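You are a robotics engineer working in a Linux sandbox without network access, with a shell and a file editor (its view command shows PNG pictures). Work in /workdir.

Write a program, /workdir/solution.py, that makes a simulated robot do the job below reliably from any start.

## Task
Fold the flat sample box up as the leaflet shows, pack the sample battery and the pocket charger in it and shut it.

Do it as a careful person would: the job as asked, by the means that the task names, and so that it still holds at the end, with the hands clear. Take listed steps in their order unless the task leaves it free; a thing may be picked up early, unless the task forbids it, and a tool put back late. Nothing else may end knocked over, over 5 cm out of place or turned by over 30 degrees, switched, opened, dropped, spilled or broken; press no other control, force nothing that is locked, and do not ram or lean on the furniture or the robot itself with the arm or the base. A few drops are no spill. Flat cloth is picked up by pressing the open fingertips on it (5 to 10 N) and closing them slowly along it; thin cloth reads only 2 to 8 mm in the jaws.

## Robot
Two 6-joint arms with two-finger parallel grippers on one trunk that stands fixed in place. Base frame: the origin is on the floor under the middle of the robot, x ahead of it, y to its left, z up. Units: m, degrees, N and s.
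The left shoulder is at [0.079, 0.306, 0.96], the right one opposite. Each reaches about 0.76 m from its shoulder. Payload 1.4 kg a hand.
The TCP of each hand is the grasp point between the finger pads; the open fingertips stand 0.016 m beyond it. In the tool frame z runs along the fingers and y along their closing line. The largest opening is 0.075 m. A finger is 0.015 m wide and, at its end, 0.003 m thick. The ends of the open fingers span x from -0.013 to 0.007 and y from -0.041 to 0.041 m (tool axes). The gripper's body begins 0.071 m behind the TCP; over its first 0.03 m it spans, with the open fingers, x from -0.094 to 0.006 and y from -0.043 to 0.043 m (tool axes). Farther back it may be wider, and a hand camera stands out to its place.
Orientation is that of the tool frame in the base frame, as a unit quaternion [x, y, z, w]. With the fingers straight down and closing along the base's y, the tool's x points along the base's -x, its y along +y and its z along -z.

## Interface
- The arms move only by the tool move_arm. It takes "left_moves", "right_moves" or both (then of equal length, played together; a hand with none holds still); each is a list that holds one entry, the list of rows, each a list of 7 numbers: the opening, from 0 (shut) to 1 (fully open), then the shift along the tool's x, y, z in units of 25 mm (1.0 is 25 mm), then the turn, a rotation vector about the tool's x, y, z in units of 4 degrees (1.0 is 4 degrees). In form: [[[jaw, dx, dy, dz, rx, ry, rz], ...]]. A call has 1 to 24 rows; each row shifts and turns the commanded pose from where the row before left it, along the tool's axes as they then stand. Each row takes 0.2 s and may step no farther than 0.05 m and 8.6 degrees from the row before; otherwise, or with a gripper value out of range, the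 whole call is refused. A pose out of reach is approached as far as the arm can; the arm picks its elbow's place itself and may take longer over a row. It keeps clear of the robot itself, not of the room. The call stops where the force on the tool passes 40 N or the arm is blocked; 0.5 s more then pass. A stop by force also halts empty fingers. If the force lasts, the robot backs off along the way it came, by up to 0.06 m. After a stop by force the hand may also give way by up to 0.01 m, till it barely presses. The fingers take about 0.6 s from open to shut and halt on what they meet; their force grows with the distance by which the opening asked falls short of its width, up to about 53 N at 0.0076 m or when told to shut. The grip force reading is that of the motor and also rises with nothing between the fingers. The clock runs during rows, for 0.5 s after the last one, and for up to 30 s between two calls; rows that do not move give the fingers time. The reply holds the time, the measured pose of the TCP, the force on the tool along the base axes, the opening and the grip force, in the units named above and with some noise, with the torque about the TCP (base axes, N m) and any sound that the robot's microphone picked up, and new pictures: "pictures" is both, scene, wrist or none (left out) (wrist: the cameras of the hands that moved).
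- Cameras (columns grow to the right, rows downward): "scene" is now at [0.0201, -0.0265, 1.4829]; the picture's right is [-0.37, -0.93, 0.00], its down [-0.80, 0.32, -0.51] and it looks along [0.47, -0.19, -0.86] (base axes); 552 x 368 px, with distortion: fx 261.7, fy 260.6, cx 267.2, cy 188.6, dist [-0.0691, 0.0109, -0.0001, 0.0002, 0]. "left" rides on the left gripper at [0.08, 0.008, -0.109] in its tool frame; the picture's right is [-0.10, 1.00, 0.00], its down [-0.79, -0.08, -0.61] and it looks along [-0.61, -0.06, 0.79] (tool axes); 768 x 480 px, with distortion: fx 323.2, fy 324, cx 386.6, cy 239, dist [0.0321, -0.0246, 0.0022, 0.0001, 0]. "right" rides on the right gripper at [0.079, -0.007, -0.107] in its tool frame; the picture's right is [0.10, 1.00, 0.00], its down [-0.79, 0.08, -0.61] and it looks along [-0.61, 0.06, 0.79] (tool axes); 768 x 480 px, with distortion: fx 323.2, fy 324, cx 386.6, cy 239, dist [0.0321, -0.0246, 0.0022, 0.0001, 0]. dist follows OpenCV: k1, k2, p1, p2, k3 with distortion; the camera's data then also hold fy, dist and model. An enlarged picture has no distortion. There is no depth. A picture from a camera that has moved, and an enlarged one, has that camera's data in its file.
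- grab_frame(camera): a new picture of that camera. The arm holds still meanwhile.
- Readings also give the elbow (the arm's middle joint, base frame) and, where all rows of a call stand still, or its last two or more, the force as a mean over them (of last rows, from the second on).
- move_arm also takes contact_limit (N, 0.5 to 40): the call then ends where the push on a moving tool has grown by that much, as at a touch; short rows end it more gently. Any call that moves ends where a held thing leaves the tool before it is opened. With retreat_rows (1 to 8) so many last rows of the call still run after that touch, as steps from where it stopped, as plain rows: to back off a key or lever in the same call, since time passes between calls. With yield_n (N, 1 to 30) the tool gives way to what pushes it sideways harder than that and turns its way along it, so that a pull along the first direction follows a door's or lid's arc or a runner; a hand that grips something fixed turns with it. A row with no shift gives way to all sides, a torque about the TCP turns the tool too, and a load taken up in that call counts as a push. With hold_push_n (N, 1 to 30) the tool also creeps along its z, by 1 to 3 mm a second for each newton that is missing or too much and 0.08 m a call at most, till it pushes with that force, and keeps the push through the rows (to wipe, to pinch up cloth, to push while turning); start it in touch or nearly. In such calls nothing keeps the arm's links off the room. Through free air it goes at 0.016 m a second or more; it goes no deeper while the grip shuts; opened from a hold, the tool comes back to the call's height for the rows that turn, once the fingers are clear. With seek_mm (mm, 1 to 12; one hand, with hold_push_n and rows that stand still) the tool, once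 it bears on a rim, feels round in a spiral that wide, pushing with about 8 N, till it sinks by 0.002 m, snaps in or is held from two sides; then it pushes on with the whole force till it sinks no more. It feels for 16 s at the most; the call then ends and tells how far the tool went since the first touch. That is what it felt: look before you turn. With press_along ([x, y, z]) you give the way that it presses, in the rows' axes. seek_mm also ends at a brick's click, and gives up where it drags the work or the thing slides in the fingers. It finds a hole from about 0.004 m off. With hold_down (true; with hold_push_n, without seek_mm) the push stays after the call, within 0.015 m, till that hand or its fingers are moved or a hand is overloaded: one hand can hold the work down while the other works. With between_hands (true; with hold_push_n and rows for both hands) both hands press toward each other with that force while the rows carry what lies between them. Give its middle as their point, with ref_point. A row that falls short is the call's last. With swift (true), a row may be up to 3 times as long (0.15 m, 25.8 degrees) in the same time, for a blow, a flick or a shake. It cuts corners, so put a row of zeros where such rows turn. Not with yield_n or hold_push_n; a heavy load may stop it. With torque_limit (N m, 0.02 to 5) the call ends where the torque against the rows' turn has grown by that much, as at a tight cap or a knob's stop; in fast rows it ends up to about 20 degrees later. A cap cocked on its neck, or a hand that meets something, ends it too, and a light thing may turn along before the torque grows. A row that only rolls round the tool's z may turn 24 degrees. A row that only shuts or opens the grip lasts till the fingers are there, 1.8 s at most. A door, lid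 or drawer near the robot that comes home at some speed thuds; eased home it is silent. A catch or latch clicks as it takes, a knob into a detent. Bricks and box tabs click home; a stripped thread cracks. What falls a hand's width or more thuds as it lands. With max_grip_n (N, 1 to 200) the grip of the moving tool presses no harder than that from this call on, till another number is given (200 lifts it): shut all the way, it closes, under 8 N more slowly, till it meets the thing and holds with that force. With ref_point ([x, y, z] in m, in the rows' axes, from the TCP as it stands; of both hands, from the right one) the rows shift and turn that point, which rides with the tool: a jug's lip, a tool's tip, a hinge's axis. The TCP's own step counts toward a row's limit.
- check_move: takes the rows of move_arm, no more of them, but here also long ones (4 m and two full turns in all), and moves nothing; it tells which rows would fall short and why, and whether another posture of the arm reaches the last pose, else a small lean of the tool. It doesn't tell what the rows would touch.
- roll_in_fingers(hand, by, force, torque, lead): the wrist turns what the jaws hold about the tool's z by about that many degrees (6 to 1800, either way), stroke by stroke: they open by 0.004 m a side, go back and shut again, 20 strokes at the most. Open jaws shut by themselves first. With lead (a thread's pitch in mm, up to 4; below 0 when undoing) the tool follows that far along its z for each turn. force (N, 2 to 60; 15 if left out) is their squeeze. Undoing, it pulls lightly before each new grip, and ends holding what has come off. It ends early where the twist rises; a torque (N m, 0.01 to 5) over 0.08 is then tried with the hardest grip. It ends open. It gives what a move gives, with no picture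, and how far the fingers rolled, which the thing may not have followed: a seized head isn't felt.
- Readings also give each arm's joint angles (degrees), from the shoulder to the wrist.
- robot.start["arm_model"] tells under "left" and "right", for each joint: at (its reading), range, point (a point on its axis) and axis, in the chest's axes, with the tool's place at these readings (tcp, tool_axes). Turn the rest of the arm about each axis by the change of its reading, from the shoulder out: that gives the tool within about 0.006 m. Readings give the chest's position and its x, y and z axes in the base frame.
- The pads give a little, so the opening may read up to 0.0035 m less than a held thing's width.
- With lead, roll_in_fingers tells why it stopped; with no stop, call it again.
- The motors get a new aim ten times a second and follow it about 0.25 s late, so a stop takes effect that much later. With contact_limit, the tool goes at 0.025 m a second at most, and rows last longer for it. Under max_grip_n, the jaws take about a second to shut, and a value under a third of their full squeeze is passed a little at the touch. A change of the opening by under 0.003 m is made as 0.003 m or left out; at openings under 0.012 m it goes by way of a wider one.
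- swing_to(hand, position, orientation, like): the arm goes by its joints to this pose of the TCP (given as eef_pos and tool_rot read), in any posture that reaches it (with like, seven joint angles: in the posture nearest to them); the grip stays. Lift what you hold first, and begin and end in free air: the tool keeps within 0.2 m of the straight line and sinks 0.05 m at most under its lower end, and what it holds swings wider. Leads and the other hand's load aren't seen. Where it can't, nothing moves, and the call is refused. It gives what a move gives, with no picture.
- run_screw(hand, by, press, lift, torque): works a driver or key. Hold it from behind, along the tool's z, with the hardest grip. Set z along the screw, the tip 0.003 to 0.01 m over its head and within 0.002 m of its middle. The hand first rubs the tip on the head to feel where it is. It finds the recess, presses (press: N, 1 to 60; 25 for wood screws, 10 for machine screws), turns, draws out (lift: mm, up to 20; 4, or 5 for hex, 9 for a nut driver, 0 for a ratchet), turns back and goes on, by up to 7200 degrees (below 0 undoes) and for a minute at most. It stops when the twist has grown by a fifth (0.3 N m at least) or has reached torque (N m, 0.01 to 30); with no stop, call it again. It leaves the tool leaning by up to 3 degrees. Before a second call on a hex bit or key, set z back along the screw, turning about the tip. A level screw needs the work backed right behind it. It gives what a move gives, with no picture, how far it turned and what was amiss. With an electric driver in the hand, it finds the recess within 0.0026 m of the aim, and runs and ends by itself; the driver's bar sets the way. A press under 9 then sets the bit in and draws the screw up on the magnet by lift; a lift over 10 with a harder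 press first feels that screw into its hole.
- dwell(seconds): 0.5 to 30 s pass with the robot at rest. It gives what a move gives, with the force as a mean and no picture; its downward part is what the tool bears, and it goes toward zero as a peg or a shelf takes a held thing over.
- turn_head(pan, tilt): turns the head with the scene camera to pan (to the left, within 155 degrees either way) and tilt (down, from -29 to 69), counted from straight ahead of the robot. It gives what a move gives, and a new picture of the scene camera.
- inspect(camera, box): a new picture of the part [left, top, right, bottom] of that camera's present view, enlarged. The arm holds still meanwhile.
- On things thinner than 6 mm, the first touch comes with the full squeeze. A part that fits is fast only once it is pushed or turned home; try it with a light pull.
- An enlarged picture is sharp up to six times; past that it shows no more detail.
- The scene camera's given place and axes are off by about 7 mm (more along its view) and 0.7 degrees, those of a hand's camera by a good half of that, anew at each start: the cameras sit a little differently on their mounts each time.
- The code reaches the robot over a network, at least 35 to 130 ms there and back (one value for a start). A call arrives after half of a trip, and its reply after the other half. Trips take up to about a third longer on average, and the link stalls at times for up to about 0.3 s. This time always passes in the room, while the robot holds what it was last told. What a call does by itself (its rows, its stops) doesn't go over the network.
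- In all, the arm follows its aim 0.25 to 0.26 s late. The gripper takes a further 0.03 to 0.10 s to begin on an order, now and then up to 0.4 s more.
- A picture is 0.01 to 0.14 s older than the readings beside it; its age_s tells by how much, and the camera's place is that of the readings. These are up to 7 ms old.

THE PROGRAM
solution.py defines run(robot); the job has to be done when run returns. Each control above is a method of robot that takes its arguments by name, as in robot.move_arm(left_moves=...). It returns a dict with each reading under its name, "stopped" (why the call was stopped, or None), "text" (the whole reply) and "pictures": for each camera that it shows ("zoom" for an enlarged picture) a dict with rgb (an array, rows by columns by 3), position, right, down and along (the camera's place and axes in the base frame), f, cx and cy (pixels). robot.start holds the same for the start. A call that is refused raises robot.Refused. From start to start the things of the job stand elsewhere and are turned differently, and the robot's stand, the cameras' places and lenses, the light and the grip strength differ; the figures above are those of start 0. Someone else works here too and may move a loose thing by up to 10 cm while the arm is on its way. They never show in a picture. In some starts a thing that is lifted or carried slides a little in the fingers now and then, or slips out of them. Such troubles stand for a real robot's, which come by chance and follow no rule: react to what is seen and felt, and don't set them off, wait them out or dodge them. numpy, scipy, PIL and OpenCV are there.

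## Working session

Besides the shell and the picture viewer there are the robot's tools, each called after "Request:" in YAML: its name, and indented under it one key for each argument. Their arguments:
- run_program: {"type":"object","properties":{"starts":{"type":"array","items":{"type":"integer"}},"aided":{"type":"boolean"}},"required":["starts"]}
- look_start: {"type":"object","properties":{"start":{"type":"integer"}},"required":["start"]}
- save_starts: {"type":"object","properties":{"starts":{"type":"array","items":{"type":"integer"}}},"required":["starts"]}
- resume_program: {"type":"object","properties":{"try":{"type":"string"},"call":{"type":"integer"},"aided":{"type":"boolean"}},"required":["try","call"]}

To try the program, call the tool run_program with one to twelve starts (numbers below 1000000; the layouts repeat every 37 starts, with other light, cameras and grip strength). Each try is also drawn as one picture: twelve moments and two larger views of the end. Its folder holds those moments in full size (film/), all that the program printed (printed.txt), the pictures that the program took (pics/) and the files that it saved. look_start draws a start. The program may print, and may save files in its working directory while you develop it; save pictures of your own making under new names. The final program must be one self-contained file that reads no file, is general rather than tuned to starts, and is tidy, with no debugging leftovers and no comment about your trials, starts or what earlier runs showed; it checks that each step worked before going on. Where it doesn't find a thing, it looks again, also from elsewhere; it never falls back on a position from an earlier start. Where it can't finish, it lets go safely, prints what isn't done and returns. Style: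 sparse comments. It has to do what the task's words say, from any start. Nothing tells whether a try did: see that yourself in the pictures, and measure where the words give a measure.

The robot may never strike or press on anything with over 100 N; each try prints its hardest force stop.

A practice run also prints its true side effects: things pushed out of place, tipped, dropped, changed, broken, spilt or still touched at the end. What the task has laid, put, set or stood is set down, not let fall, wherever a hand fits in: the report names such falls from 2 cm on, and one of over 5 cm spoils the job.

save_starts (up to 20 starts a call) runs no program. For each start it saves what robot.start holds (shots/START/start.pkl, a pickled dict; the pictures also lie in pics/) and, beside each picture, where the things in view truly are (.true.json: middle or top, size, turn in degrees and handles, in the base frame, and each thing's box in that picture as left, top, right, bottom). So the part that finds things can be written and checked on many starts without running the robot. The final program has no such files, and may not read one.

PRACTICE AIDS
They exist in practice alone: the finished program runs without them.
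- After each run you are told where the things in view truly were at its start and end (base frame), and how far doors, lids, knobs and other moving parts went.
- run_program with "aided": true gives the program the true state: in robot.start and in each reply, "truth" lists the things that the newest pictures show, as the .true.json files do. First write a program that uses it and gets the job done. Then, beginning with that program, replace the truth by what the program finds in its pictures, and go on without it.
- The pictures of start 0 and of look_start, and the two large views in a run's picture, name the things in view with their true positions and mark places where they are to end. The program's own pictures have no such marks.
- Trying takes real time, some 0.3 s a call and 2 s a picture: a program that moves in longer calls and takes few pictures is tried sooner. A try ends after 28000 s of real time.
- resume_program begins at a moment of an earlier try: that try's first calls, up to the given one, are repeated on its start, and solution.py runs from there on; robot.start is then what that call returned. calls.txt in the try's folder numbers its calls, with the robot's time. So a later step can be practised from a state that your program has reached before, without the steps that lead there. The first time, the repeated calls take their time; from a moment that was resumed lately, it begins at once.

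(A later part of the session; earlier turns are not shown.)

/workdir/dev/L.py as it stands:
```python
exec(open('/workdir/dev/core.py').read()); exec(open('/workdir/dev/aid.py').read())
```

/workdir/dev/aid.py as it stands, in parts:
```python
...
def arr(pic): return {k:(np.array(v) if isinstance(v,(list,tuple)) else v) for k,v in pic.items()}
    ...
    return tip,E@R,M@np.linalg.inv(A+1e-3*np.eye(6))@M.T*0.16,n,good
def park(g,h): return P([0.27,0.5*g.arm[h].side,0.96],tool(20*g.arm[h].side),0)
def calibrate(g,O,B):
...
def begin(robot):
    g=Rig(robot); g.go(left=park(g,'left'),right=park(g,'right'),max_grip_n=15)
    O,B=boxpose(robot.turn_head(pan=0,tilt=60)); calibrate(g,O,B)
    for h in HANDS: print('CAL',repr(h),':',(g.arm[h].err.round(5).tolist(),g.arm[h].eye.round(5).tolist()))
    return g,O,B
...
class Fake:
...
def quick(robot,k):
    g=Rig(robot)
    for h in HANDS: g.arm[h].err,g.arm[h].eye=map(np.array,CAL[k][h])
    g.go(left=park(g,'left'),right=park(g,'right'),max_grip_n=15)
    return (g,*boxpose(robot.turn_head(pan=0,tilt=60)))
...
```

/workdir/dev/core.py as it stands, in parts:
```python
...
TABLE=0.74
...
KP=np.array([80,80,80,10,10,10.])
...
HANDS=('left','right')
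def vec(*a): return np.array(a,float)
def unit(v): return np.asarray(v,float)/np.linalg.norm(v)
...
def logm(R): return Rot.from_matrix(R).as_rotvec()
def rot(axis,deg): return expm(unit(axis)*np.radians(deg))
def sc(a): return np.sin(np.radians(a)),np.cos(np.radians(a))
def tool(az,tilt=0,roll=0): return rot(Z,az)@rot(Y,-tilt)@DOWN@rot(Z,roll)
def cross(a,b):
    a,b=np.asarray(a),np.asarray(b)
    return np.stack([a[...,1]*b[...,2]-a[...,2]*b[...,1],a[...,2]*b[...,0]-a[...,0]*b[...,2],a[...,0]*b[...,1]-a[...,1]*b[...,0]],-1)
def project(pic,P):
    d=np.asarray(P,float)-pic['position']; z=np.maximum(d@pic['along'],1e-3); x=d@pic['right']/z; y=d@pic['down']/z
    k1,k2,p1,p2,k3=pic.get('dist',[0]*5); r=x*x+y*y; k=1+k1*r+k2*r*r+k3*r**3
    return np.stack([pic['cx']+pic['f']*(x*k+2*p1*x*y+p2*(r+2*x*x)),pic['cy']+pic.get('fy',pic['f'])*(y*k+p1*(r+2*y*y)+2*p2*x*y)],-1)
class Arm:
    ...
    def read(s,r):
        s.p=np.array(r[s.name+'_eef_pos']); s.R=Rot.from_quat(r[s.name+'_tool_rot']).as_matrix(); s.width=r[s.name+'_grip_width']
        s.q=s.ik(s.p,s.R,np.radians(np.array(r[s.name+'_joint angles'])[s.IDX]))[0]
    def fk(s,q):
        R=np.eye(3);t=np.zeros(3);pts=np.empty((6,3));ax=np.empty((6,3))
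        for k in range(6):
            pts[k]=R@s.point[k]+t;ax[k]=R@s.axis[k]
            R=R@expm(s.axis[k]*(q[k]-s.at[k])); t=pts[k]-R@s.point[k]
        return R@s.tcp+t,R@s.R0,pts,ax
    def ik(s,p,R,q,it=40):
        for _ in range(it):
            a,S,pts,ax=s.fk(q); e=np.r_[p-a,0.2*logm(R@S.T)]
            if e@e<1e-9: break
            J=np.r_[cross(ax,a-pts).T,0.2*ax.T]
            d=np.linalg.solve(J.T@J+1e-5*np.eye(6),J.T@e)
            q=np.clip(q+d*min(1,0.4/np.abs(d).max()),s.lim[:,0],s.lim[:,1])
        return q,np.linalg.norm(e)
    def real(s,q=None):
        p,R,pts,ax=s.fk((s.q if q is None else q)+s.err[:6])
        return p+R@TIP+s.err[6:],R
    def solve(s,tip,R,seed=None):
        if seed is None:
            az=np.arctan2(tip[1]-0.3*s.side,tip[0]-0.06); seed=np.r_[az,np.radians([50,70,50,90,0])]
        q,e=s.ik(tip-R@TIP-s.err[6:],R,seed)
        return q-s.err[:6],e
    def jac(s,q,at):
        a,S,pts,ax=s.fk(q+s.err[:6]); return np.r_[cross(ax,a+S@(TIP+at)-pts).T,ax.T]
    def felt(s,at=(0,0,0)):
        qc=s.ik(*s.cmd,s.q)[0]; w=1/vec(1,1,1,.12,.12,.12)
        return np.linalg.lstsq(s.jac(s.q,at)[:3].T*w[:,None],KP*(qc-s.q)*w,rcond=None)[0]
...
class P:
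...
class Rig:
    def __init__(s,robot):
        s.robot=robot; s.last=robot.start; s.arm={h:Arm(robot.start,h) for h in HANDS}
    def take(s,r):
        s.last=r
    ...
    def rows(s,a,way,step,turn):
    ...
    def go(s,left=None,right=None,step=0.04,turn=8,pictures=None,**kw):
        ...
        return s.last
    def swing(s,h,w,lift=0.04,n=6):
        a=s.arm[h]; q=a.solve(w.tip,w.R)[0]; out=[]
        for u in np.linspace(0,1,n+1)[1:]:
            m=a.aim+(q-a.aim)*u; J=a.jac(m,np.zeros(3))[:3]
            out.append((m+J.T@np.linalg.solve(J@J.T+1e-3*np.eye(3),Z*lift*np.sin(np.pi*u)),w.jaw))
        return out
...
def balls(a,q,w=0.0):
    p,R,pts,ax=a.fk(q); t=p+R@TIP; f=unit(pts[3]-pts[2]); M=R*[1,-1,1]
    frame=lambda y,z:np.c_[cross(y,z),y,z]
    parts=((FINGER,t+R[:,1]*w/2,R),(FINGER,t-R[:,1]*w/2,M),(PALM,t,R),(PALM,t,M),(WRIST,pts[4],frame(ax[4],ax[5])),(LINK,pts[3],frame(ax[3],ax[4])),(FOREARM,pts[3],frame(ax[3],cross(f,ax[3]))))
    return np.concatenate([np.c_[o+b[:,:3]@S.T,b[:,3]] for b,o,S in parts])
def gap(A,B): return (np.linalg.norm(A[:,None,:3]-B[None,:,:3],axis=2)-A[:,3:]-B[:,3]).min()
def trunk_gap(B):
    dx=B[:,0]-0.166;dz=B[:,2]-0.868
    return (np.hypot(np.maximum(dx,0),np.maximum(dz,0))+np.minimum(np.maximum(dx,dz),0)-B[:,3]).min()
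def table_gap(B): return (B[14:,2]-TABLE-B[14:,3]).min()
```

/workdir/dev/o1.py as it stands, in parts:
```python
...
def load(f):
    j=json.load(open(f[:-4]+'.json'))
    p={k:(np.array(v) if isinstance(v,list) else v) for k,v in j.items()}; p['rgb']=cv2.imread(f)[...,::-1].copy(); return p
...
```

```bash
cd /workdir/dev && cat > box.py <<'E'
HINGE={'front':('base',(0,-.0665),-Y),'top':('front',(0,-.1247),-Y),'inner':('top',(0,-.1316),-Y),
       'back':('base',(0,.0665),Y),'lid':('back',(0,.1244),Y),'flap':('lid',(0,.2475),Y)}
SHAPE={'base':[(.0865,-.0665),(.0865,.0665)],'front':[(.088,-.1247),(.088,-.0665)],'top':[(.0865,-.1316),(.0865,-.1247)],
       'inner':[(.0812,-.1892),(.0837,-.1316)],'back':[(.0863,.0665),(.0863,.1244)],'lid':[(.0824,.1244),(.0824,.2475)],
       'flap':[(.0768,.2475),(.0654,.2978)]}
SHAPE={k:np.array(v+[(-x,y) for x,y in v[::-1]]) for k,v in SHAPE.items()}
for k,sx in (('+',1),('-',-1)):
    HINGE.update({'side'+k:('base',(.0865*sx,0),X*sx),'fear'+k:('side'+k,(.116*sx,-.0633),-Y),'bear'+k:('side'+k,(.116*sx,.0633),Y),'wing'+k:('lid',(.082*sx,.186),X*sx)})
    ear=np.array([(.090,.0633),(.1428,.0633),(.1428,.104),(.133,.124),(.090,.124)])
    for n,p in (('side',[(.0865,-.0633),(.1445,-.0633),(.1445,.0633),(.0865,.0633)]),('bear',ear),('fear',(ear*[1,-1])[::-1]),
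                ('wing',[(.0824,.132),(.0915,.1335),(.103,.142),(.1155,.158),(.131,.185),(.131,.222),(.0824,.241)])):
        SHAPE[n+k]=(np.array(p)*[sx,1])[::sx]
class Box:
    def __init__(s,O,B,**ang): s.O=np.array(O,float); s.B=B; s.ang={k:0. for k in HINGE}; s.ang.update(ang)
    def bent(s,ang): return Box(s.O,s.B,**{**s.ang,**ang})
    def frame(s,n):
        if n=='base': return s.B,s.O+s.B[:,2]*0.0015
        parent,p,d=HINGE[n]; R,t=s.frame(parent); p=vec(*p,0); S=R@rot(cross(d,Z),s.ang[n])
        return S,t+R@p-S@p
    def at(s,n,x,y,z=0):
        R,t=s.frame(n); return t+R@vec(x,y,z)
    def clearance(s,Bl,names=None):
        out={}
        for n in names or SHAPE:
            R,t=s.frame(n); p=(Bl[:,:3]-t)@R; a=SHAPE[n]; e=np.roll(a,-1,0)-a; d=p[:,None,:2]-a
            u=np.clip((d*e).sum(2)/(e*e).sum(1),0,1); r=np.linalg.norm(d-u[...,None]*e,axis=2).min(1)
            r[(e[:,0]*d[...,1]-e[:,1]*d[...,0]>0).all(1)]=0
            out[n]=(np.hypot(r,np.maximum(np.abs(p[:,2])-0.0015,0))-Bl[:,3]).min()
        return out
E
cat > plan.py <<'E'
from L import *
exec(open('/workdir/dev/box.py').read())
from scipy.optimize import differential_evolution,minimize
g=Rig(Fake(5))
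def conf(h,w,seed=None):
    a=g.arm[h]; q,e=a.solve(w.tip,w.R,seed); qc=q+a.jac(q,w.at)[:3].T@w.force/KP; wd=(w.jaw or 0)*0.075
    p0,R0,_,_=a.fk(q); p1,R1,_,_=a.fk(qc); A,C=balls(a,q,wd),balls(a,qc,wd)
    return dict(q=q,e=e,A=A,C=C,off=np.linalg.norm(p1-p0),lim=np.degrees(min((np.minimum(q,qc)-a.lim[:,0]).min(),(a.lim[:,1]-np.maximum(q,qc)).min())),trunk=min(trunk_gap(A),trunk_gap(C)),table=table_gap(A),xmax=(A[:,0]+A[:,3])[A[:,2]-A[:,3]<1.02].max())
def line(c): return f"e{c['e']*1e3:.0f} q{np.degrees(c['q']).round().astype(int).tolist()} lim{c['lim']:.0f} off{c['off']*1e3:.0f} tr{c['trunk']*1e3:.0f} tab{c['table']*1e3:.0f} x{c['xmax']:.2f}"
def pair(l,r): return gap(l['A'],r['A']),gap(l['C'],r['C'])
def show(tag,L=None,R=None):
    l=conf('left',L) if L else None; r=conf('right',R) if R else None
    print(tag,'L '+line(l) if l else '','R '+line(r) if r else '','gap %.0f %.0f'%tuple(np.array(pair(l,r))*1e3) if l and r else '')
def bad(c): return 50*c['e']+max(0,0.02-c['trunk'])*3+max(0,0.02-c['table'])*3+max(0,8-c['lim'])*0.005+max(0,c['off']-0.07)*2
E
cat > o7.py <<'E'
from plan import *
O=vec(0.386,-0.048,0.74);B=np.eye(3)
def lift(sx,th,rock,yaw,H,V,y0,w=1.0,ramp=6):
    u=B@vec(sx,0,0); h0=O+B@vec(0.0865*sx,y0,0.0015)
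    R=rot(np.cross(u,Z),-ramp)@B@rot(Z,yaw*sx)@tool(90,rock)
    at=vec(-0.0075,0.0375*w*np.sign(u@R[:,1]),0); s,c=sc(th); a=u*c+Z*s; t=Z*c-u*s
    return P(h0+a*0.058-t*0.0015,R,w,-H*u+V*Z,at)
for sx in (1,-1):
  for y0,rock,w in ((-0.025,35,1),(-0.025,35,0.4),(-0.025,45,0.4)):
    path=[conf('right',lift(sx,*a,y0,ww)) for a,ww in (((0,-3,9,7,0),1),((12,25,-9,7,3),1),((50,rock,-9,7,0),1),((90,rock,-9,7,0),w),((120,rock,-9,6,-3),w))]
    def hold(x): return P(O+B@vec(x[0]*sx,x[1],0.003),tool(x[2],x[3],x[4]),0,vec(4*sx,0,-15))
    def cost(x):
        c=conf('left',hold(x)); return bad(c)-min(0.03,min(min(pair(c,r)) for r in path))+0.25*abs(x[1]-y0+0.013)+0.1*c['off']
    r=differential_evolution(cost,[(-0.06,0.03),(-0.05,0.05),(-150,30),(0,50),(-180,180)],maxiter=25,popsize=10,seed=0,polish=False)
    c=conf('left',hold(r.x)); print(sx,y0,rock,w,r.x.round(3),line(c),[(np.array(pair(c,p))*1e3).round().tolist() for p in path])
  for p in path: print('   ',line(p))
E
time python3 o7.py
```

```text
1 -0.025 35 1 [  -0.06     0.009  -88.648   40.932 -104.244] e0 q[35, 43, 118, -8, 58, 58] lim56 off69 tr49 tab25 x0.45 [[31.0, 33.0], [44.0, 54.0], [42.0, 66.0], [41.0, 71.0], [37.0, 74.0]]
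1 -0.025 35 0.4 [-0.06  -0.038  9.736 37.317 88.599] e0 q[70, 61, 74, 38, 127, -12] lim50 off57 tr26 tab45 x0.35 [[37.0, 48.0], [73.0, 82.0], [82.0, 57.0], [91.0, 63.0], [64.0, 30.0]]
1 -0.025 45 0.4 [-0.058 -0.038 -8.175 33.72  76.919] e0 q[68, 51, 90, 20, 119, -22] lim59 off60 tr32 tab55 x0.35 [[41.0, 48.0], [86.0, 76.0], [80.0, 52.0], [88.0, 60.0], [60.0, 32.0]]
    e0 q[31, 76, 34, 77, 90, -68] lim3 off50 tr187 tab70 x0.60
    e0 q[23, 56, 70, 45, 67, -55] lim34 off48 tr218 tab82 x0.60
    e0 q[18, 43, 94, 24, 49, -54] lim44 off55 tr194 tab61 x0.57
    e0 q[18, 39, 99, 24, 49, -54] lim44 off54 tr201 tab74 x0.55
    e0 q[19, 35, 108, 17, 50, -52] lim46 off60 tr170 tab67 x0.52
-1 -0.025 35 1 [   0.016    0.023 -127.343   44.577  -88.157] e0 q[31, 70, 57, 59, 46, -11] lim29 off70 tr160 tab33 x0.58 [[37.0, 31.0], [30.0, 36.0], [37.0, 53.0], [42.0, 45.0], [30.0, 39.0]]
-1 -0.025 35 0.4 [   0.008    0.023 -127.721   42.854  -88.73 ] e0 q[31, 72, 53, 62, 48, -11] lim26 off70 tr167 tab36 x0.58 [[44.0, 30.0], [37.0, 41.0], [40.0, 55.0], [54.0, 64.0], [42.0, 44.0]]
-1 -0.025 45 0.4 [  -0.009    0.023 -124.843   39.808  -76.513] e0 q[31, 71, 51, 61, 50, -18] lim27 off70 tr177 tab46 x0.59 [[56.0, 30.0], [49.0, 34.0], [47.0, 44.0], [61.0, 54.0], [43.0, 35.0]]
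    e0 q[52, 33, 118, 28, 96, -29] lim57 off45 tr43 tab70 x0.35
    e0 q[42, 19, 138, 4, 73, -55] lim37 off63 tr35 tab82 x0.35
    e0 q[29, 16, 141, 0, 51, -64] lim34 off58 tr59 tab61 x0.39
    e0 q[27, 15, 137, 6, 50, -67] lim38 off57 tr95 tab74 x0.40
    e0 q[24, 21, 130, 9, 49, -70] lim45 off42 tr121 tab67 x0.43
real	0m30.163s
user	0m30.270s
sys	0m0.052s
```

```bash
cd /workdir/dev && cat >> plan.py <<'E'
def clear(box,c,skip=()):
    A=c['A']; k=np.ones(len(A),bool); k[[0,3,4,5,6,7,10,11,12,13]]=False
    d=box.clearance(A[k],[n for n in SHAPE if n not in skip]); n=min(d,key=d.get); return d[n],n
E
cat > o7.py <<'E'
from plan import *
O=vec(0.39,-0.05,0.74);B=np.eye(3)
def lift(sx,th,rock,yaw,H,V,y0,w=1.0,ramp=6):
    u=B@vec(sx,0,0); h0=O+B@vec(0.0865*sx,y0,0.0015)
    R=rot(np.cross(u,Z),-ramp)@B@rot(Z,yaw*sx)@tool(90,rock)
    at=vec(-0.0075,0.0375*w*np.sign(u@R[:,1]),0); s,c=sc(th); a=u*c+Z*s; t=Z*c-u*s
    return P(h0+a*0.058-t*0.0015,R,w,-H*u+V*Z,at)
for sx in (1,-1):
  for y0,rock,w in ((-0.025,35,0.4),(-0.01,35,0.4)):
    path=[conf('right',lift(sx,*a,y0,ww)) for a,ww in (((0,0,9,7,0),1),((12,25,-9,7,3),1),((50,rock,-9,7,0),1),((90,rock,-9,7,0),w),((120,rock,-9,6,-3),w))]
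    boxes=[Box(O,B,**{'side+':a,'side-':0}) for a in (90,120)] if sx>0 else [Box(O,B,**{'side+':93,'side-':a}) for a in (90,120)]
    def hold(x): return P(O+B@vec(x[0],x[1],0.003),tool(x[2],x[3],x[4]),0,vec(4*sx,0,-15))
    def cost(x):
        c=conf('left',hold(x)); return bad(c)-min(0.025,min(min(pair(c,r)) for r in path),min(clear(b,c,('base',))[0]+0.008 for b in boxes))+0.25*max(0,abs(x[1]-y0+0.013)-0.03)+0.1*c['off']
    r=differential_evolution(cost,[(-0.06,0.06),(-0.05,0.05),(-150,30),(0,50),(-180,180)],maxiter=30,popsize=10,seed=0,polish=False)
    c=conf('left',hold(r.x)); print(sx,y0,rock,w,r.x.round(3),line(c),[(np.array(pair(c,p))*1e3).round().tolist() for p in path],clear(boxes[1],c,('base',)))
  for p in path: print('   ',line(p))
E
time python3 o7.py
```

```text
1 -0.025 35 0.4 [-0.06  -0.008  4.706 31.937 91.782] e0 q[67, 53, 88, 28, 120, -23] lim58 off51 tr40 tab49 x0.35 [[36.0, 45.0], [78.0, 75.0], [76.0, 48.0], [88.0, 58.0], [60.0, 29.0]] (np.float64(0.018214562481015467), 'side-')
1 -0.01 35 0.4 [-0.058  0.004 -8.471 25.81  88.834] e0 q[64, 46, 98, 20, 111, -37] lim67 off51 tr54 tab58 x0.35 [[31.0, 34.0], [82.0, 68.0], [76.0, 41.0], [87.0, 51.0], [60.0, 28.0]] (np.float64(0.021004104300833156), 'side-')
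    e0 q[31, 80, 24, 80, 87, -68] lim-1 off51 tr179 tab74 x0.61
    e0 q[24, 58, 66, 46, 67, -54] lim33 off48 tr222 tab82 x0.60
    e0 q[22, 47, 83, 36, 58, -53] lim43 off57 tr196 tab89 x0.58
    e0 q[22, 42, 88, 35, 59, -53] lim44 off56 tr203 tab101 x0.56
    e0 q[24, 38, 98, 29, 59, -51] lim51 off60 tr173 tab94 x0.53
-1 -0.025 35 0.4 [   0.002    0.035 -115.393   27.44   -81.871] e0 q[33, 60, 69, 47, 63, 0] lim39 off70 tr136 tab62 x0.55 [[54.0, 24.0], [48.0, 24.0], [50.0, 39.0], [64.0, 50.0], [42.0, 38.0]] (np.float64(0.016051374403673175), 'side+')
-1 -0.01 35 0.4 [   0.018    0.026 -121.912   26.935  -92.514] e0 q[33, 70, 50, 59, 63, 3] lim28 off69 tr159 tab54 x0.58 [[44.0, 19.0], [59.0, 19.0], [53.0, 33.0], [66.0, 43.0], [42.0, 35.0]] (np.float64(0.010376570126072363), 'side+')
    e0 q[52, 33, 117, 26, 95, -29] lim58 off46 tr46 tab74 x0.35
    e0 q[44, 21, 135, 5, 74, -54] lim40 off63 tr39 tab82 x0.35
    e0 q[36, 16, 135, 7, 63, -59] lim40 off57 tr60 tab89 x0.38
    e0 q[34, 16, 131, 12, 62, -62] lim44 off57 tr97 tab101 x0.40
    e0 q[31, 22, 125, 14, 61, -65] lim50 off41 tr122 tab94 x0.43
real	0m40.550s
user	0m40.669s
sys	0m0.048s
```

```bash
cd /workdir/dev && cat >> aid.py <<'E'
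NAMES={'front wall':'front','wall top':'top','inner wall':'inner','back wall':'back','lid':'lid','lid flap':'flap'}
for k,n in (('-','left'),('+','right')): NAMES.update({n+' side':'side'+k,n+' front ear':'fear'+k,n+' back ear':'bear'+k,n+' lid wing':'wing'+k})
def see(g,box=None,tag=None):
    r=g.robot.grab_frame(camera='scene'); box=box.bent({}) if box else Box(vec(0,0,0),np.eye(3)); tilt='?'
    for t in r['truth']:
        n=t['name'][16:]
        if t['name']=='flat sample box': box.O=vec(*t['centre'][:2],TABLE); box.B=rot(Z,t['yaw']); tilt=t['tilt']
        elif n in NAMES: box.ang[NAMES[n]]=t['now']
    if tag is not None: print(tag,'|',box.O[:2].round(3),round(np.degrees(logm(box.B)[2])),tilt,' '.join(f'{k}{v:.0f}' for k,v in box.ang.items() if abs(v)>1.5))
    return box
def where(g,h,box,at):
    a=g.arm[h]; p,R=a.real(); return f"{((p+R@at-box.O)@box.B*1e3).round().astype(int)} F{(a.felt(at)@box.B).round(1)}"
E
cat > L.py <<'E'
for f in ('core','box','aid'): exec(open(f'/workdir/dev/{f}.py').read())
E
cat > steps.py <<'E'
def fold_side(g,box,sx,goal=119):
    O,B=box.O,box.B; u=B[:,0]*sx; h0=O+B@vec(0.0865*sx,-0.025,0.0015); a=g.arm['right']
    spot,T=((-0.058,-0.004),tool(0,28,90)) if sx>0 else ((0.002,0.032),tool(-115,27,-82))
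    def hold(f,press=15,up=0): return P(O+B@vec(*spot,0.003+up),B@T,0,u*f-Z*press)
    def pad(point,corner,rock,yaw,F,ramp=6,jaw=1):
        R=rot(cross(u,Z),-ramp)@B@rot(Z,yaw*sx)@tool(90,rock)
        return P(point,R,jaw,F,vec(0.0075*corner,0.0375*jaw*np.sign(u@R[:,1]),0))
    def rim(th,r=0.058):
        s,c=sc(th); return h0+(u*c+Z*s)*r-(Z*c-u*s)*0.0015
    def push(th,M):
        s,c=sc(th); p=(rim(th)-min(9,5+th/12)*1e-3*(Z+0.15*u) if th<80 else rim(th,0.049))-0.013*B[:,1]
        F=-7*u+Z*np.clip((M/0.058-7*s)/c,-2,3.5) if th<50 else -u*M/0.058/s if th<80 else (Z*c-u*s)*M/0.049
        return pad(p,1,min(35,22+th/4),-6,F,min(12,4+th/5),1 if th<70 else 0.4)
    out=rim(0)+u*0.008
    g.go(left=g.swing('left',hold(0,0,0.07)),right=g.swing('right',pad(out+Z*0.07,-1,-2,9,0*u),0.06))
    w=pad(out,-1,-2,9,-3*Z)
    g.go(left=[hold(0,0,0.01),hold(0,0),hold(0),hold(0)],right=[pad(out+Z*0.01,-1,-2,9,0*u),pad(out,-1,-2,9,0*u),w,w],step=0.025)
    w=pad(rim(0),-1,-2,9,-7*u-Z)
    g.go(left=[hold(2),hold(4)],right=[pad(rim(0),-1,-2,9,-3*u-2*Z),w,w],step=0.02); see(g,box,where(g,'right',box,w.at))
    F=3*Z-7*u; w=push(25,0.3)
    g.go(right=[pad(rim(5),-1,0,9,F),pad(rim(10),-1,25,9,F),pad(rim(12),-1,25,-9,F),w],step=0.01,turn=5)
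    for th in (42,58,74,88,100,110,goal,goal):
        see(g,box,where(g,'right',box,w.at))
        p,R=a.real(); M=cross(p+R@w.at-h0,a.felt(w.at))@cross(u,Z); print('   M',round(M,2),'->',th)
        w=push(th,np.clip(M,0.15,0.45)); g.go(right=w,step=0.01,turn=5)
    see(g,box,where(g,'right',box,w.at))
    free=lambda th,up=0:pad(rim(th,0.049)-0.013*B[:,1]+Z*up,1,35,-6,0*u,12,0.4)
    g.go(left=[hold(2),hold(0),hold(0)],right=[free(goal-15),free(82)],step=0.015); box=see(g,box,'released')
    g.go(left=[hold(0,0),hold(0,0,0.09)],right=[free(82,0.06)])
    return see(g,box,'done')
E
cat > e12.py <<'E'
def run(robot):
    g,O,B=quick(robot,5); box=see(g)
    for roll in (0,90):
        g.go(right=g.swing('right',P(vec(0.3,-0.02,1.1),tool(70,70,roll-90),1)))
        u,v=project(arr(robot.grab_frame(camera='scene')['pictures']['scene']),g.arm['right'].real()[0]-g.arm['right'].R[:,2]*0.07)
        z=robot.inspect(camera='scene',box=[int(u-70),int(v-50),int(u+70),int(v+50)])
        import pickle; pickle.dump((z['pictures']['zoom'],g.arm['right'].real()),open(f'hand{roll}.pkl','wb'))
    g.go(right=g.swing('right',park(g,'right')))
    try:
        box=fold_side(g,box,1); box=fold_side(g,box,-1)
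    except Stop: see(g,box,'stopped')
E
cd ..; mk(){ cat dev/core.py dev/box.py dev/aid.py dev/steps.py dev/$1.py > solution.py; }; mk e12; echo 'cd /workdir; cat dev/core.py dev/box.py dev/aid.py dev/steps.py dev/$1.py > solution.py' > mk; chmod +x mk
```

```text
(no output)
```

Request:
run_program:
  starts: [5]
  aided: true

```text
start 5: the program ran to its end; ended at 22 s after 12 calls; force stops 0; side effects: none; picture: runs/026_start5/film.png
truly, at the start (base frame, m): flat sample box middle [0.386, -0.048, 0.741], turned 0.0 degrees; sample battery middle [0.291, 0.3, 0.748], turned 130.0 degrees; flat sample box inside top [0.386, -0.047, 0.743], turned 0.0 degrees; pocket charger middle [0.467, -0.303, 0.749], turned -81.0 degrees; flat sample box left lid wing middle [0.282, 0.141, 0.741], turned to 0.0 degrees (shut 90.0, open 0.0); flat sample box lid middle [0.386, 0.138, 0.741], turned to -0.0 degrees (shut 90.0, open 0.0); flat sample box left back ear middle [0.27, 0.044, 0.741], turned to 0.0 degrees (shut 90.0, open 0.0); flat sample box lid flap middle [0.386, 0.224, 0.741], turned to -0.0 degrees (shut 90.0, open 0.0); flat sample box back wall middle [0.386, 0.047, 0.741], turned to -0.0 degrees (shut 90.0, open 0.0); flat sample box right lid wing middle [0.489, 0.141, 0.741], turned to 0.0 degrees (shut 90.0, open 0.0); flat sample box left side middle [0.27, -0.049, 0.741], turned to -0.0 degrees (shut 90.0, open 0.0); flat sample box right back ear middle [0.501, 0.044, 0.741], turned to 0.0 degrees (shut 90.0, open 0.0); flat sample box right side middle [0.502, -0.048, 0.741], turned to -0.0 degrees (shut 90.0, open 0.0); flat sample box left front ear middle [0.271, -0.141, 0.741], turned to -0.0 degrees (shut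 90.0, open 0.0); flat sample box front wall middle [0.386, -0.144, 0.741], turned to -0.0 degrees (shut 90.0, open 0.0); flat sample box inner wall middle [0.386, -0.208, 0.741], turned to -0.0 degrees (shut 90.0, open 0.0)
truly, at the end (base frame, m): flat sample box middle [0.386, -0.048, 0.741], turned 0.0 degrees; sample battery middle [0.291, 0.3, 0.748], turned 130.0 degrees; flat sample box inside top [0.386, -0.047, 0.743], turned 0.0 degrees; pocket charger middle [0.467, -0.303, 0.749], turned -81.0 degrees; flat sample box right front ear middle [0.502, -0.141, 0.741], turned to -0.0 degrees (shut 90.0, open 0.0); flat sample box back wall middle [0.386, 0.047, 0.741], turned to -0.0 degrees (shut 90.0, open 0.0); flat sample box right side middle [0.502, -0.048, 0.741], turned to -0.0 degrees (shut 90.0, open 0.0); flat sample box lid middle [0.386, 0.138, 0.741], turned to -0.0 degrees (shut 90.0, open 0.0); flat sample box right back ear middle [0.501, 0.044, 0.741], turned to 0.0 degrees (shut 90.0, open 0.0); flat sample box left back ear middle [0.27, 0.044, 0.741], turned to 0.0 degrees (shut 90.0, open 0.0); flat sample box front wall middle [0.386, -0.144, 0.741], turned to -0.0 degrees (shut 90.0, open 0.0); flat sample box right lid wing middle [0.489, 0.141, 0.741], turned to 0.0 degrees (shut 90.0, open 0.0); flat sample box wall top middle [0.386, -0.177, 0.741], turned to -0.0 degrees (shut 90.0, open 0.0); flat sample box left lid wing middle [0.282, 0.141, 0.741], turned to 0.0 degrees (shut 90.0, open 0.0); flat sample box left side middle [0.27, -0.049, 0.741], turned to -0.0 degrees (shut 90.0, open 0.0); flat sample box inner wall middle [0.386, -0.208, 0.741], turned to -0.0 degrees (shut 90.0, open 0.0)
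truly, parts that move: flat sample box left lid wing turns from 90 (shut) to 0 (open) degrees: 0 at the start, 0 to 0 on the way, 0 at the end; flat sample box lid turns from 90 (shut) to 0 (open) degrees: -0 at the start, -0 to -0 on the way, -0 at the end; flat sample box left back ear turns from 90 (shut) to 0 (open) degrees: 0 at the start, 0 to 0 on the way, 0 at the end; flat sample box lid flap turns from 90 (shut) to 0 (open) degrees: -0 at the start, -0 to -0 on the way, -0 at the end; flat sample box back wall turns from 90 (shut) to 0 (open) degrees: -0 at the start, -0 to -0 on the way, -0 at the end; flat sample box right lid wing turns from 90 (shut) to 0 (open) degrees: 0 at the start, 0 to 0 on the way, 0 at the end; flat sample box left side turns from 90 (shut) to 0 (open) degrees: -0 at the start, -0 to -0 on the way, -0 at the end; flat sample box right back ear turns from 90 (shut) to 0 (open) degrees: 0 at the start, 0 to 0 on the way, 0 at the end
STOP left stopped in row 19 (left hand): the arm was blocked (arm near the other arm); the commanded pose is now the measured one [('left hand out of reach, approached as far as the arm can', 'row 19 (row 19: the arm would meet the other arm; short by 0.024 m and 3.0 degrees)')]
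STOP right stopped in row 19 (left hand): the arm was blocked (arm near the other arm); the commanded pose is now the measured one [('right hand out of reach, approached as far as the arm can', 'row 19 (row 19: the arm would meet the other arm; short by 0.024 m and 4.0 degrees)')]
stopped | [ 0.386 -0.048] 0 0
```

```bash
cd /workdir; cat runs/026_start5/printed.txt | cut -c1-200
```

```text
STOP left stopped in row 19 (left hand): the arm was blocked (arm near the other arm); the commanded pose is now the measured one [('left hand out of reach, approached as far as the arm can', 'row 19 
STOP right stopped in row 19 (left hand): the arm was blocked (arm near the other arm); the commanded pose is now the measured one [('right hand out of reach, approached as far as the arm can', 'row 1
stopped | [ 0.386 -0.048] 0 0 
```

```bash
cd /workdir/dev && cat > o8.py <<'E'
from L import *
import pickle
ims=[]
for r in (0,90):
    pic,(p,R)=pickle.load(open(f'../runs/026_start5/hand{r}.pkl','rb')); pic=arr(pic); im=pic['rgb'][...,::-1].copy(); print(im.shape,pic['f'])
    for sy in (-1,1):
        poly=[(.0075,0),(-.0075,0),(-.056,-.087),(-.01,-.087)]
        uv=project(pic,np.array([p+R@vec(x,sy*.0375,z) for x,z in poly])); cv2.polylines(im,[uv.round().astype(int)],True,(0,0,255),1)
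    uv=project(pic,np.array([p+R@vec(x,y,-.087) for x,y in ((.006,.043),(.006,-.043),(-.094,-.043),(-.094,.043))])); cv2.polylines(im,[uv.round().astype(int)],True,(0,255,255),1)
    ims.append(im)
cv2.imwrite('../pics/s.png',np.hstack(ims))
E
python3 o8.py
```

```text
(372, 552, 3) 1020.2
(372, 552, 3) 1020.2
```

View /workdir/pics/s.png

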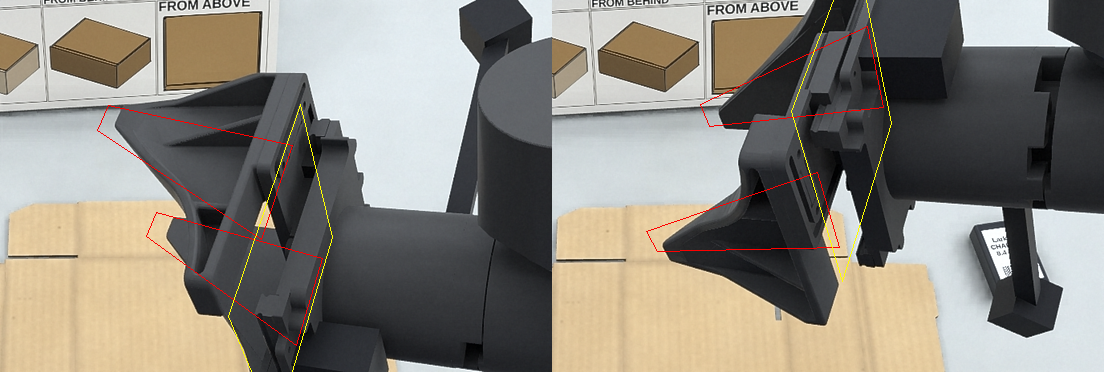

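```bash
cd /workdir/dev && python3 - <<'E'
s=open('core.py').read()
i=s.index("    def swing(s,h"); j=s.index('FINGER=')
new='''    def room(s,a,q,w,other):
        A=balls(a,q,w); hand=A[:42]
        d=np.sqrt(np.maximum((hand[:,None,:3]**2).sum(2)+(s.things**2).sum(1)-2*hand[:,:3]@s.things.T,0)).min(1)-hand[:,3]
        return min(gap(A,other)-0.008,trunk_gap(A),(A[:,2]-A[:,3]).min()-TABLE+0.005,d.min()+0.005)
    def route(s,a,q1,w,other):
        q0=a.aim; rng=np.random.default_rng(0); ends=[(a.real(q)[0],s.room(a,q,w,other)) for q in (q0,q1)]
        def shifted(q,d):
            p,R=a.real(q); return a.solve(p+d,R,q)[0]
        def slack(path,floor):
            worst=1
            for qa,qb in zip(path,path[1:]):
                for u in np.linspace(0,1,int(np.abs(qb-qa)@[.5,.5,.4,.25,.2,.1]/0.025)+3)[1:-1]:
                    q=qa+(qb-qa)*u; p=a.real(q)[0]
                    worst=min(worst,s.room(a,q,w,other)-min([0.025]+[c-0.002+0.15*np.linalg.norm(p-e) for e,c in ends]))
                    if worst<floor: return worst
            return worst
        def options():
            yield [q0,q1]
            for up in (0.04,0.08,0.13,0.2):
                yield [q0,shifted((q0+q1)/2,Z*up),q1]
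                yield [q0,shifted(q0,Z*up),shifted(q1,Z*up),q1]
            for _ in range(150):
                d=lambda:rng.normal(size=3)*0.04+vec(0,0.04*a.side,0.06); via=[shifted(q0,d()),shifted(q1,d())]
                if rng.random()<0.6: via.insert(1,np.clip(shifted((via[0]+via[1])/2,d())+rng.normal(size=6)*0.15,*a.lim.T))
                yield [q0,*via,q1]
        best=(-1,None)
        for path in options():
            c=slack(path,best[0])
            if c>best[0]: best=(c,path)
            if c>=0: break
        if best[0]<0: print('TIGHT ROUTE',a.name,best[0])
        return [qa+(qb-qa)*u for qa,qb in zip(best[1],best[1][1:]) for u in np.linspace(0,1,int(np.abs(qb-qa).max()/0.12)+2)[1:]]
    def travel(s,pictures=None,**goals):
        for h,w in goals.items():
            a=s.arm[h]; b=s.arm[HANDS[h=='left']]; q,e=a.solve(w.tip,w.R); jaw=a.jaw if w.jaw is None else w.jaw
            if e>0.002: print('UNREACHABLE',h,e)
            s.go(**{h:[(q,jaw) for q in s.route(a,q,max(jaw,a.jaw)*0.075,balls(b,b.aim,b.jaw*0.075))]},step=0.048,turn=8.5,pictures=pictures)
        return s.last
'''
s=s[:i]+new+s[j:]
s=s.replace("for h in HANDS}\n    def take","for h in HANDS}; s.things=np.zeros((1,3))\n    def take")
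open('core.py','w').write(s)
s=open('box.py').read()
s+='''    def cloud(s):
        return np.concatenate([GRID[n]@R.T+t for n in SHAPE for R,t in [s.frame(n)]])
def grid(poly,step=0.016):
    lo,hi=poly.min(0),poly.max(0); n=((hi-lo)/step).astype(int)+2
    pts=[(x,y,0) for x in np.linspace(lo[0],hi[0],n[0]) for y in np.linspace(lo[1],hi[1],n[1]) if cv2.pointPolygonTest(poly.astype(np.float32),(x,y),True)>-0.003]
    return np.array(pts)
GRID={n:grid(p) for n,p in SHAPE.items()}
'''
open('box.py','w').write(s)
s=open('aid.py').read()
s=s.replace("    return box\ndef where","    g.things=box.cloud()\n    return box\ndef where")
s=s.replace("def park(g,h): return P([0.27,0.5*g.arm[h].side,0.96],tool(20*g.arm[h].side),0)","def park(g,h): return P([0.33,0.31*g.arm[h].side,0.97],tool(-70*g.arm[h].side,10),0)")
s=s.replace("g.go(left=park(g,'left'),right=park(g,'right'),max_grip_n=15)\n    return","g.travel(left=park(g,'left'),right=park(g,'right'))\n    return")
open('aid.py','w').write(s)
s=open('steps.py').read()
s=s.replace("g.go(left=g.swing('left',hold(0,0,0.07)),right=g.swing('right',pad(out+Z*0.07,-1,-2,9,0*u),0.06))","g.travel(left=hold(0,0,0.03),right=pad(out+Z*0.03,-1,-2,9,0*u))")
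s=s.replace("    return see(g,box,'done')","    g.travel(right=park(g,'right'),left=park(g,'left'))\n    return see(g,box,'done')")
open('steps.py','w').write(s)
E
cat > dry.py <<'E'
from plan import *
exec(open('/workdir/dev/steps.py').read())
class Dry(Rig):
    def __init__(s,k=5):
        super().__init__(Fake(k)); s.n=0; s.box=None; s.verbose=False
        for h in HANDS: a=s.arm[h]; w=park(s,h); a.aim=a.q=a.qc=a.solve(w.tip,w.R)[0]; a.cmd=a.fk(a.q)[:2]; a.jaw=0; a.p,a.R=a.cmd
    def go(s,left=None,right=None,step=0.04,turn=8,pictures=None,**kw):
        tr={}
        for h,way in zip(HANDS,(left,right)):
            a=s.arm[h]; T=[(a.aim,a.qc,a.jaw)]
            for w in ([] if not way else way if isinstance(way,list) else [way]):
                n=len(s.rows(a,[w],step,turn)); qc=a.ik(*a.cmd,a.aim)[0]; q0,c0,_=T[-1]
                T+=[(q0+(a.aim-q0)*u,c0+(qc-c0)*u,a.jaw) for u in np.arange(1,n+1)/n]; a.qc=qc
            tr[h]=T; a.q=a.aim; a.p,a.R=a.fk(a.q)[:2]; a.width=a.jaw*0.075
        n=max(map(len,tr.values())); m=dict(gap=1,cgap=1,trunk=1,table=1,lim=999,off=0,xmax=0)
        for i in range(1,n):
            S=[]
            for h in HANDS:
                a=s.arm[h]; q,c,j=tr[h][min(i,len(tr[h])-1)]; A,C=balls(a,q,j*.075),balls(a,c,j*.075); S.append((A,C))
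                if len(tr[h])>1:
                    m['trunk']=min(m['trunk'],trunk_gap(A),trunk_gap(C)); m['table']=min(m['table'],table_gap(A)); m['off']=max(m['off'],np.linalg.norm(a.fk(q)[0]-a.fk(c)[0]))
                    m['lim']=min(m['lim'],np.degrees(min((c-a.lim[:,0]).min(),(a.lim[:,1]-c).min()))/1e3); m['xmax']=max(m['xmax'],(A[:,0]+A[:,3])[A[:,2]-A[:,3]<1.02].max(initial=0))
            m['gap']=min(m['gap'],gap(S[0][0],S[1][0])); m['cgap']=min(m['cgap'],gap(S[0][1],S[1][1]))
        s.n+=1; warn=m['gap']<0.012 or m['cgap']<0.012 or m['trunk']<0.015 or m['table']<0.012 or m['lim']<0.003 or m['off']>0.08
        if warn or s.verbose: print('!' if warn else ' ',s.n,''.join(h[0] for h in HANDS if len(tr[h])>1),n-1,' '.join(f'{k}{v*1e3:.0f}' for k,v in m.items()))
def see(g,box=None,tag=None): g.things=box.cloud(); return box
def where(*a): return ''
O=vec(0.386,-0.048,0.74);B=np.eye(3)
E
cat > o9.py <<'E'
from dry import *
import time;t=time.time()
g=Dry(); g.verbose=True; box=see(g,Box(O,B)); fold_side(g,box,1); g.verbose=False; box=see(g,box.bent({'side+':90})); fold_side(g,box,-1); print(time.time()-t)
E
python3 o9.py | grep -v '^   M'
```

```text
  1 l 14 gap94 cgap94 trunk61 table85 lim18 off0 xmax450
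UNREACHABLE right 0.013444363763994225
! 2 r 13 gap21 cgap21 trunk171 table102 lim0 off0 xmax619
  3 lr 6 gap27 cgap27 trunk40 table55 lim5 off65 xmax610
  4 lr 5 gap29 cgap36 trunk44 table55 lim4 off56 xmax606
  5 r 14 gap33 cgap42 trunk194 table75 lim4 off51 xmax618
  6 r 2 gap84 cgap55 trunk201 table90 lim26 off58 xmax610
  7 r 3 gap80 cgap59 trunk206 table94 lim28 off49 xmax605
  8 r 2 gap100 cgap93 trunk244 table98 lim33 off25 xmax603
  9 r 2 gap94 cgap85 trunk236 table100 lim34 off24 xmax597
  10 r 2 gap86 cgap75 trunk225 table101 lim36 off25 xmax585
  11 r 1 gap78 cgap66 trunk217 table99 lim40 off26 xmax571
  12 r 1 gap71 cgap60 trunk210 table96 lim42 off26 xmax564
  13 r 1 gap71 cgap60 trunk210 table96 lim42 off26 xmax564
  14 lr 5 gap75 cgap78 trunk40 table55 lim38 off65 xmax595
  15 lr 5 gap66 cgap66 trunk46 table55 lim28 off32 xmax597
  16 r 7 gap73 cgap73 trunk178 table193 lim14 off0 xmax534
  17 l 12 gap68 cgap68 trunk95 table154 lim14 off0 xmax440
0.7704277038574219
```

```bash
cd /workdir/dev && sed -i 's/right=pad(out+Z\*0.03,-1,-2,9,0\*u))/right=pad(out+Z*0.03,-1,10,9,0*u))/; s/right=\[pad(out+Z\*0.01,-1,-2,9,0\*u)/right=[pad(out+Z*0.012,-1,2,9,0*u)/' steps.py && python3 o9.py | grep '^[!U]'; cat > e12.py <<'E'
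def run(robot):
    g,O,B=quick(robot,5); box=see(g); import pickle
    cam=arr(robot.grab_frame(camera='scene')['pictures']['scene'])['position']; p=vec(0.3,-0.03,1.08); v=unit(p-cam); z=unit(Y-v*v[1])
    for k,R in enumerate((np.c_[cross(v,z),v,z],np.c_[v,cross(z,v),z])):
        if g.arm['right'].solve(p,R)[1]>0.002: R=R*[-1,-1,1]
        g.travel(right=P(p,R,0.3))
        u,w=project(arr(robot.grab_frame(camera='scene')['pictures']['scene']),g.arm['right'].real()[0]-g.arm['right'].R@vec(0.02,0,0.06))
        pickle.dump((robot.inspect(camera='scene',box=[int(u-70),int(w-55),int(u+70),int(w+55)])['pictures']['zoom'],g.arm['right'].real()),open(f'hand{k}.pkl','wb'))
    g.travel(right=park(g,'right'))
    try:
        box=fold_side(g,box,1); box=fold_side(g,box,-1)
    except Stop: see(g,box,'stopped')
    print('\n'*30)
E
../mk e12
```

```text
(no output)
```

Request:
run_program:
  starts: [5]
  aided: true

```text
start 5: the program ran to its end; ended at 81 s after 70 calls; force stops 0; side effects: none; picture: runs/027_start5/film.png
truly, at the start (base frame, m): flat sample box middle [0.386, -0.048, 0.741], turned 0.0 degrees; sample battery middle [0.291, 0.3, 0.748], turned 130.0 degrees; flat sample box inside top [0.386, -0.047, 0.743], turned 0.0 degrees; pocket charger middle [0.467, -0.303, 0.749], turned -81.0 degrees; flat sample box left lid wing middle [0.282, 0.141, 0.741], turned to 0.0 degrees (shut 90.0, open 0.0); flat sample box lid middle [0.386, 0.138, 0.741], turned to -0.0 degrees (shut 90.0, open 0.0); flat sample box left back ear middle [0.27, 0.044, 0.741], turned to 0.0 degrees (shut 90.0, open 0.0); flat sample box lid flap middle [0.386, 0.224, 0.741], turned to -0.0 degrees (shut 90.0, open 0.0); flat sample box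 back wall middle [0.386, 0.047, 0.741], turned to -0.0 degrees (shut 90.0, open 0.0); flat sample box right lid wing middle [0.489, 0.141, 0.741], turned to 0.0 degrees (shut 90.0, open 0.0); flat sample box left side middle [0.27, -0.049, 0.741], turned to -0.0 degrees (shut 90.0, open 0.0); flat sample box right back ear middle [0.501, 0.044, 0.741], turned to 0.0 degrees (shut 90.0, open 0.0); flat sample box right side middle [0.502, -0.048, 0.741], turned to -0.0 degrees (shut 90.0, open 0.0); flat sample box left front ear middle [0.271, -0.141, 0.741], turned to -0.0 degrees (shut 90.0, open 0.0); flat sample box front wall middle [0.386, -0.144, 0.741], turned to -0.0 degrees (shut 90.0, open 0.0); flat sample box inner wall middle [0.386, -0.208, 0.741], turned to -0.0 degrees (shut 90.0, open 0.0)
truly, at the end (base frame, m): flat sample box middle [0.389, -0.048, 0.742], turned 2.0 degrees; sample battery middle [0.291, 0.3, 0.748], turned 130.0 degrees; flat sample box inside top [0.389, -0.046, 0.743], turned 2.0 degrees; pocket charger middle [0.467, -0.303, 0.749], turned -81.0 degrees; flat sample box lid flap middle [0.379, 0.224, 0.741], turned to 0.0 degrees (shut 90.0, open 0.0); flat sample box inner wall middle [0.395, -0.208, 0.742], turned to -0.0 degrees (shut 90.0, open 0.0); flat sample box left front ear middle [0.293, -0.144, 0.767], turned to 0.0 degrees (shut 90.0, open 0.0); flat sample box wall top middle [0.394, -0.176, 0.742], turned to 0.0 degrees (shut 90.0, open 0.0); flat sample box left lid wing middle [0.278, 0.137, 0.742], turned to 0.0 degrees (shut 90.0, open 0.0); flat sample box lid middle [0.382, 0.138, 0.742], turned to -0.0 degrees (shut 90.0, open 0.0); flat sample box front wall middle [0.393, -0.144, 0.742], turned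 to 0.0 degrees (shut 90.0, open 0.0); flat sample box right front ear middle [0.491, -0.137, 0.768], turned to 0.0 degrees (shut 90.0, open 0.0); flat sample box right lid wing middle [0.485, 0.145, 0.742], turned to 0.0 degrees (shut 90.0, open 0.0); flat sample box left side middle [0.289, -0.052, 0.767], turned to 62.8 degrees (shut 90.0, open 0.0); flat sample box left back ear middle [0.286, 0.041, 0.767], turned to 0.0 degrees (shut 90.0, open 0.0); flat sample box back wall middle [0.385, 0.048, 0.742], turned to 0.0 degrees (shut 90.0, open 0.0)
truly, parts that move: flat sample box left lid wing turns from 90 (shut) to 0 (open) degrees: 0 at the start, 0 to 0 on the way, 0 at the end; flat sample box lid turns from 90 (shut) to 0 (open) degrees: -0 at the start, -0 to -0 on the way, -0 at the end; flat sample box left back ear turns from 90 (shut) to 0 (open) degrees: 0 at the start, 0 to 0 on the way, 0 at the end; flat sample box lid flap turns from 90 (shut) to 0 (open) degrees: -0 at the start, -0 to -0 on the way, 0 at the end; flat sample box back wall turns from 90 (shut) to 0 (open) degrees: -0 at the start, -0 to -0 on the way, 0 at the end; flat sample box right lid wing turns from 90 (shut) to 0 (open) degrees: 0 at the start, 0 to 0 on the way, 0 at the end; flat sample box left side turns from 90 (shut) to 0 (open) degrees: -0 at the start, -0 to 119.2 on the way, 62.8 at the end; flat sample box right back ear turns from 90 (shut) to 0 (open) degrees: 0 at the start, 0 to 0 on the way, 0 at the end
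[139 -25  -1] F[-6.3 -0.8 -0.7] | [ 0.386 -0.048] 0 0 
[133 -38  21] F[-5.7  0.3  0.6] | [ 0.386 -0.048] 0 0 side+27
   M 0.14 -> 42
[128 -38  27] F[-6.8 -0.4 -1.1] | [ 0.386 -0.048] 0 0 side+35
   M 0.13 -> 58
[123 -38  39] F[-3.9 -0.3  1.2] | [ 0.386 -0.049] 0 0 side+48
   M 0.19 -> 74
[101 -39  51] F[-3.3  0.1 -1. ] | [ 0.386 -0.049] 0 0 side+73
   M 0.15 -> 88
[ 90 -39  53] F[-2.8  0.2 -0.9] | [ 0.386 -0.049] 0 0 side+84
   M 0.14 -> 100
[ 79 -39  52] F[-2.3  0.3 -1.7] | [ 0.386 -0.049] 0 0 side+97
   M 0.13 -> 110
[ 65 -39  48] F[-2.   0.  -1.8] | [ 0.386 -0.049] 0 0 side+116
   M 0.13 -> 119
[ 56 -39  43] F[-1.5 -0.  -1.8] | [ 0.386 -0.049] 0 0 side+126
   M 0.12 -> 119
[ 56 -40  43] F[-1.6 -0.1 -1.7] | [ 0.386 -0.049] 0 0 side+126
released | [ 0.386 -0.049] 0 0 side+80
done | [ 0.386 -0.049] 0 0 side+80
[-142  -23    2] F[ 6.3 -0.1 -2.3] | [ 0.386 -0.048] 0 0 side+66
[-134  -37   19] F[ 6.6 -0.   1.8] | [ 0.387 -0.048] 1 0 side+66 side-22
   M 0.2 -> 42
[-126  -40   29] F[ 6.4 -0.5  0.4] | [ 0.389 -0.048] 2 0 side+65 side-33
   M 0.19 -> 58
[-120  -39   39] F[ 3.8 -1.5  2. ] | [ 0.389 -0.048] 2 0 side+65 side-46
   M 0.21 -> 74
[-103  -38   49] F[ 4.4  0.1 -1.5] | [ 0.389 -0.048] 2 0 side+65 side-66
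   M 0.18 -> 88
[-86 -38  53] F[ 3.6  0.3 -1.8] | [ 0.389 -0.048] 2 0 side+65 side-84
   M 0.19 -> 100
[-74 -37  54] F[ 3.3  0.2 -2.2] | [ 0.389 -0.048] 2 0 side+65 side-98
   M 0.2 -> 110
[-66 -37  52] F[ 3.4  0.2 -2.8] | [ 0.389 -0.048] 2 0 side+65 side-108
   M 0.23 -> 119
[-56 -37  48] F[ 3.  -0.5 -2.2] | [ 0.389 -0.048] 2 0 side+65 side-119
   M 0.2 -> 119
[-56 -37  48] F[ 2.6 -0.3 -2. ] | [ 0.389 -0.048] 2 0 side+65 side-119
released | [ 0.389 -0.048] 2 0 side+65 side-73
done | [ 0.389 -0.048] 2 0 side+65 side-63
```

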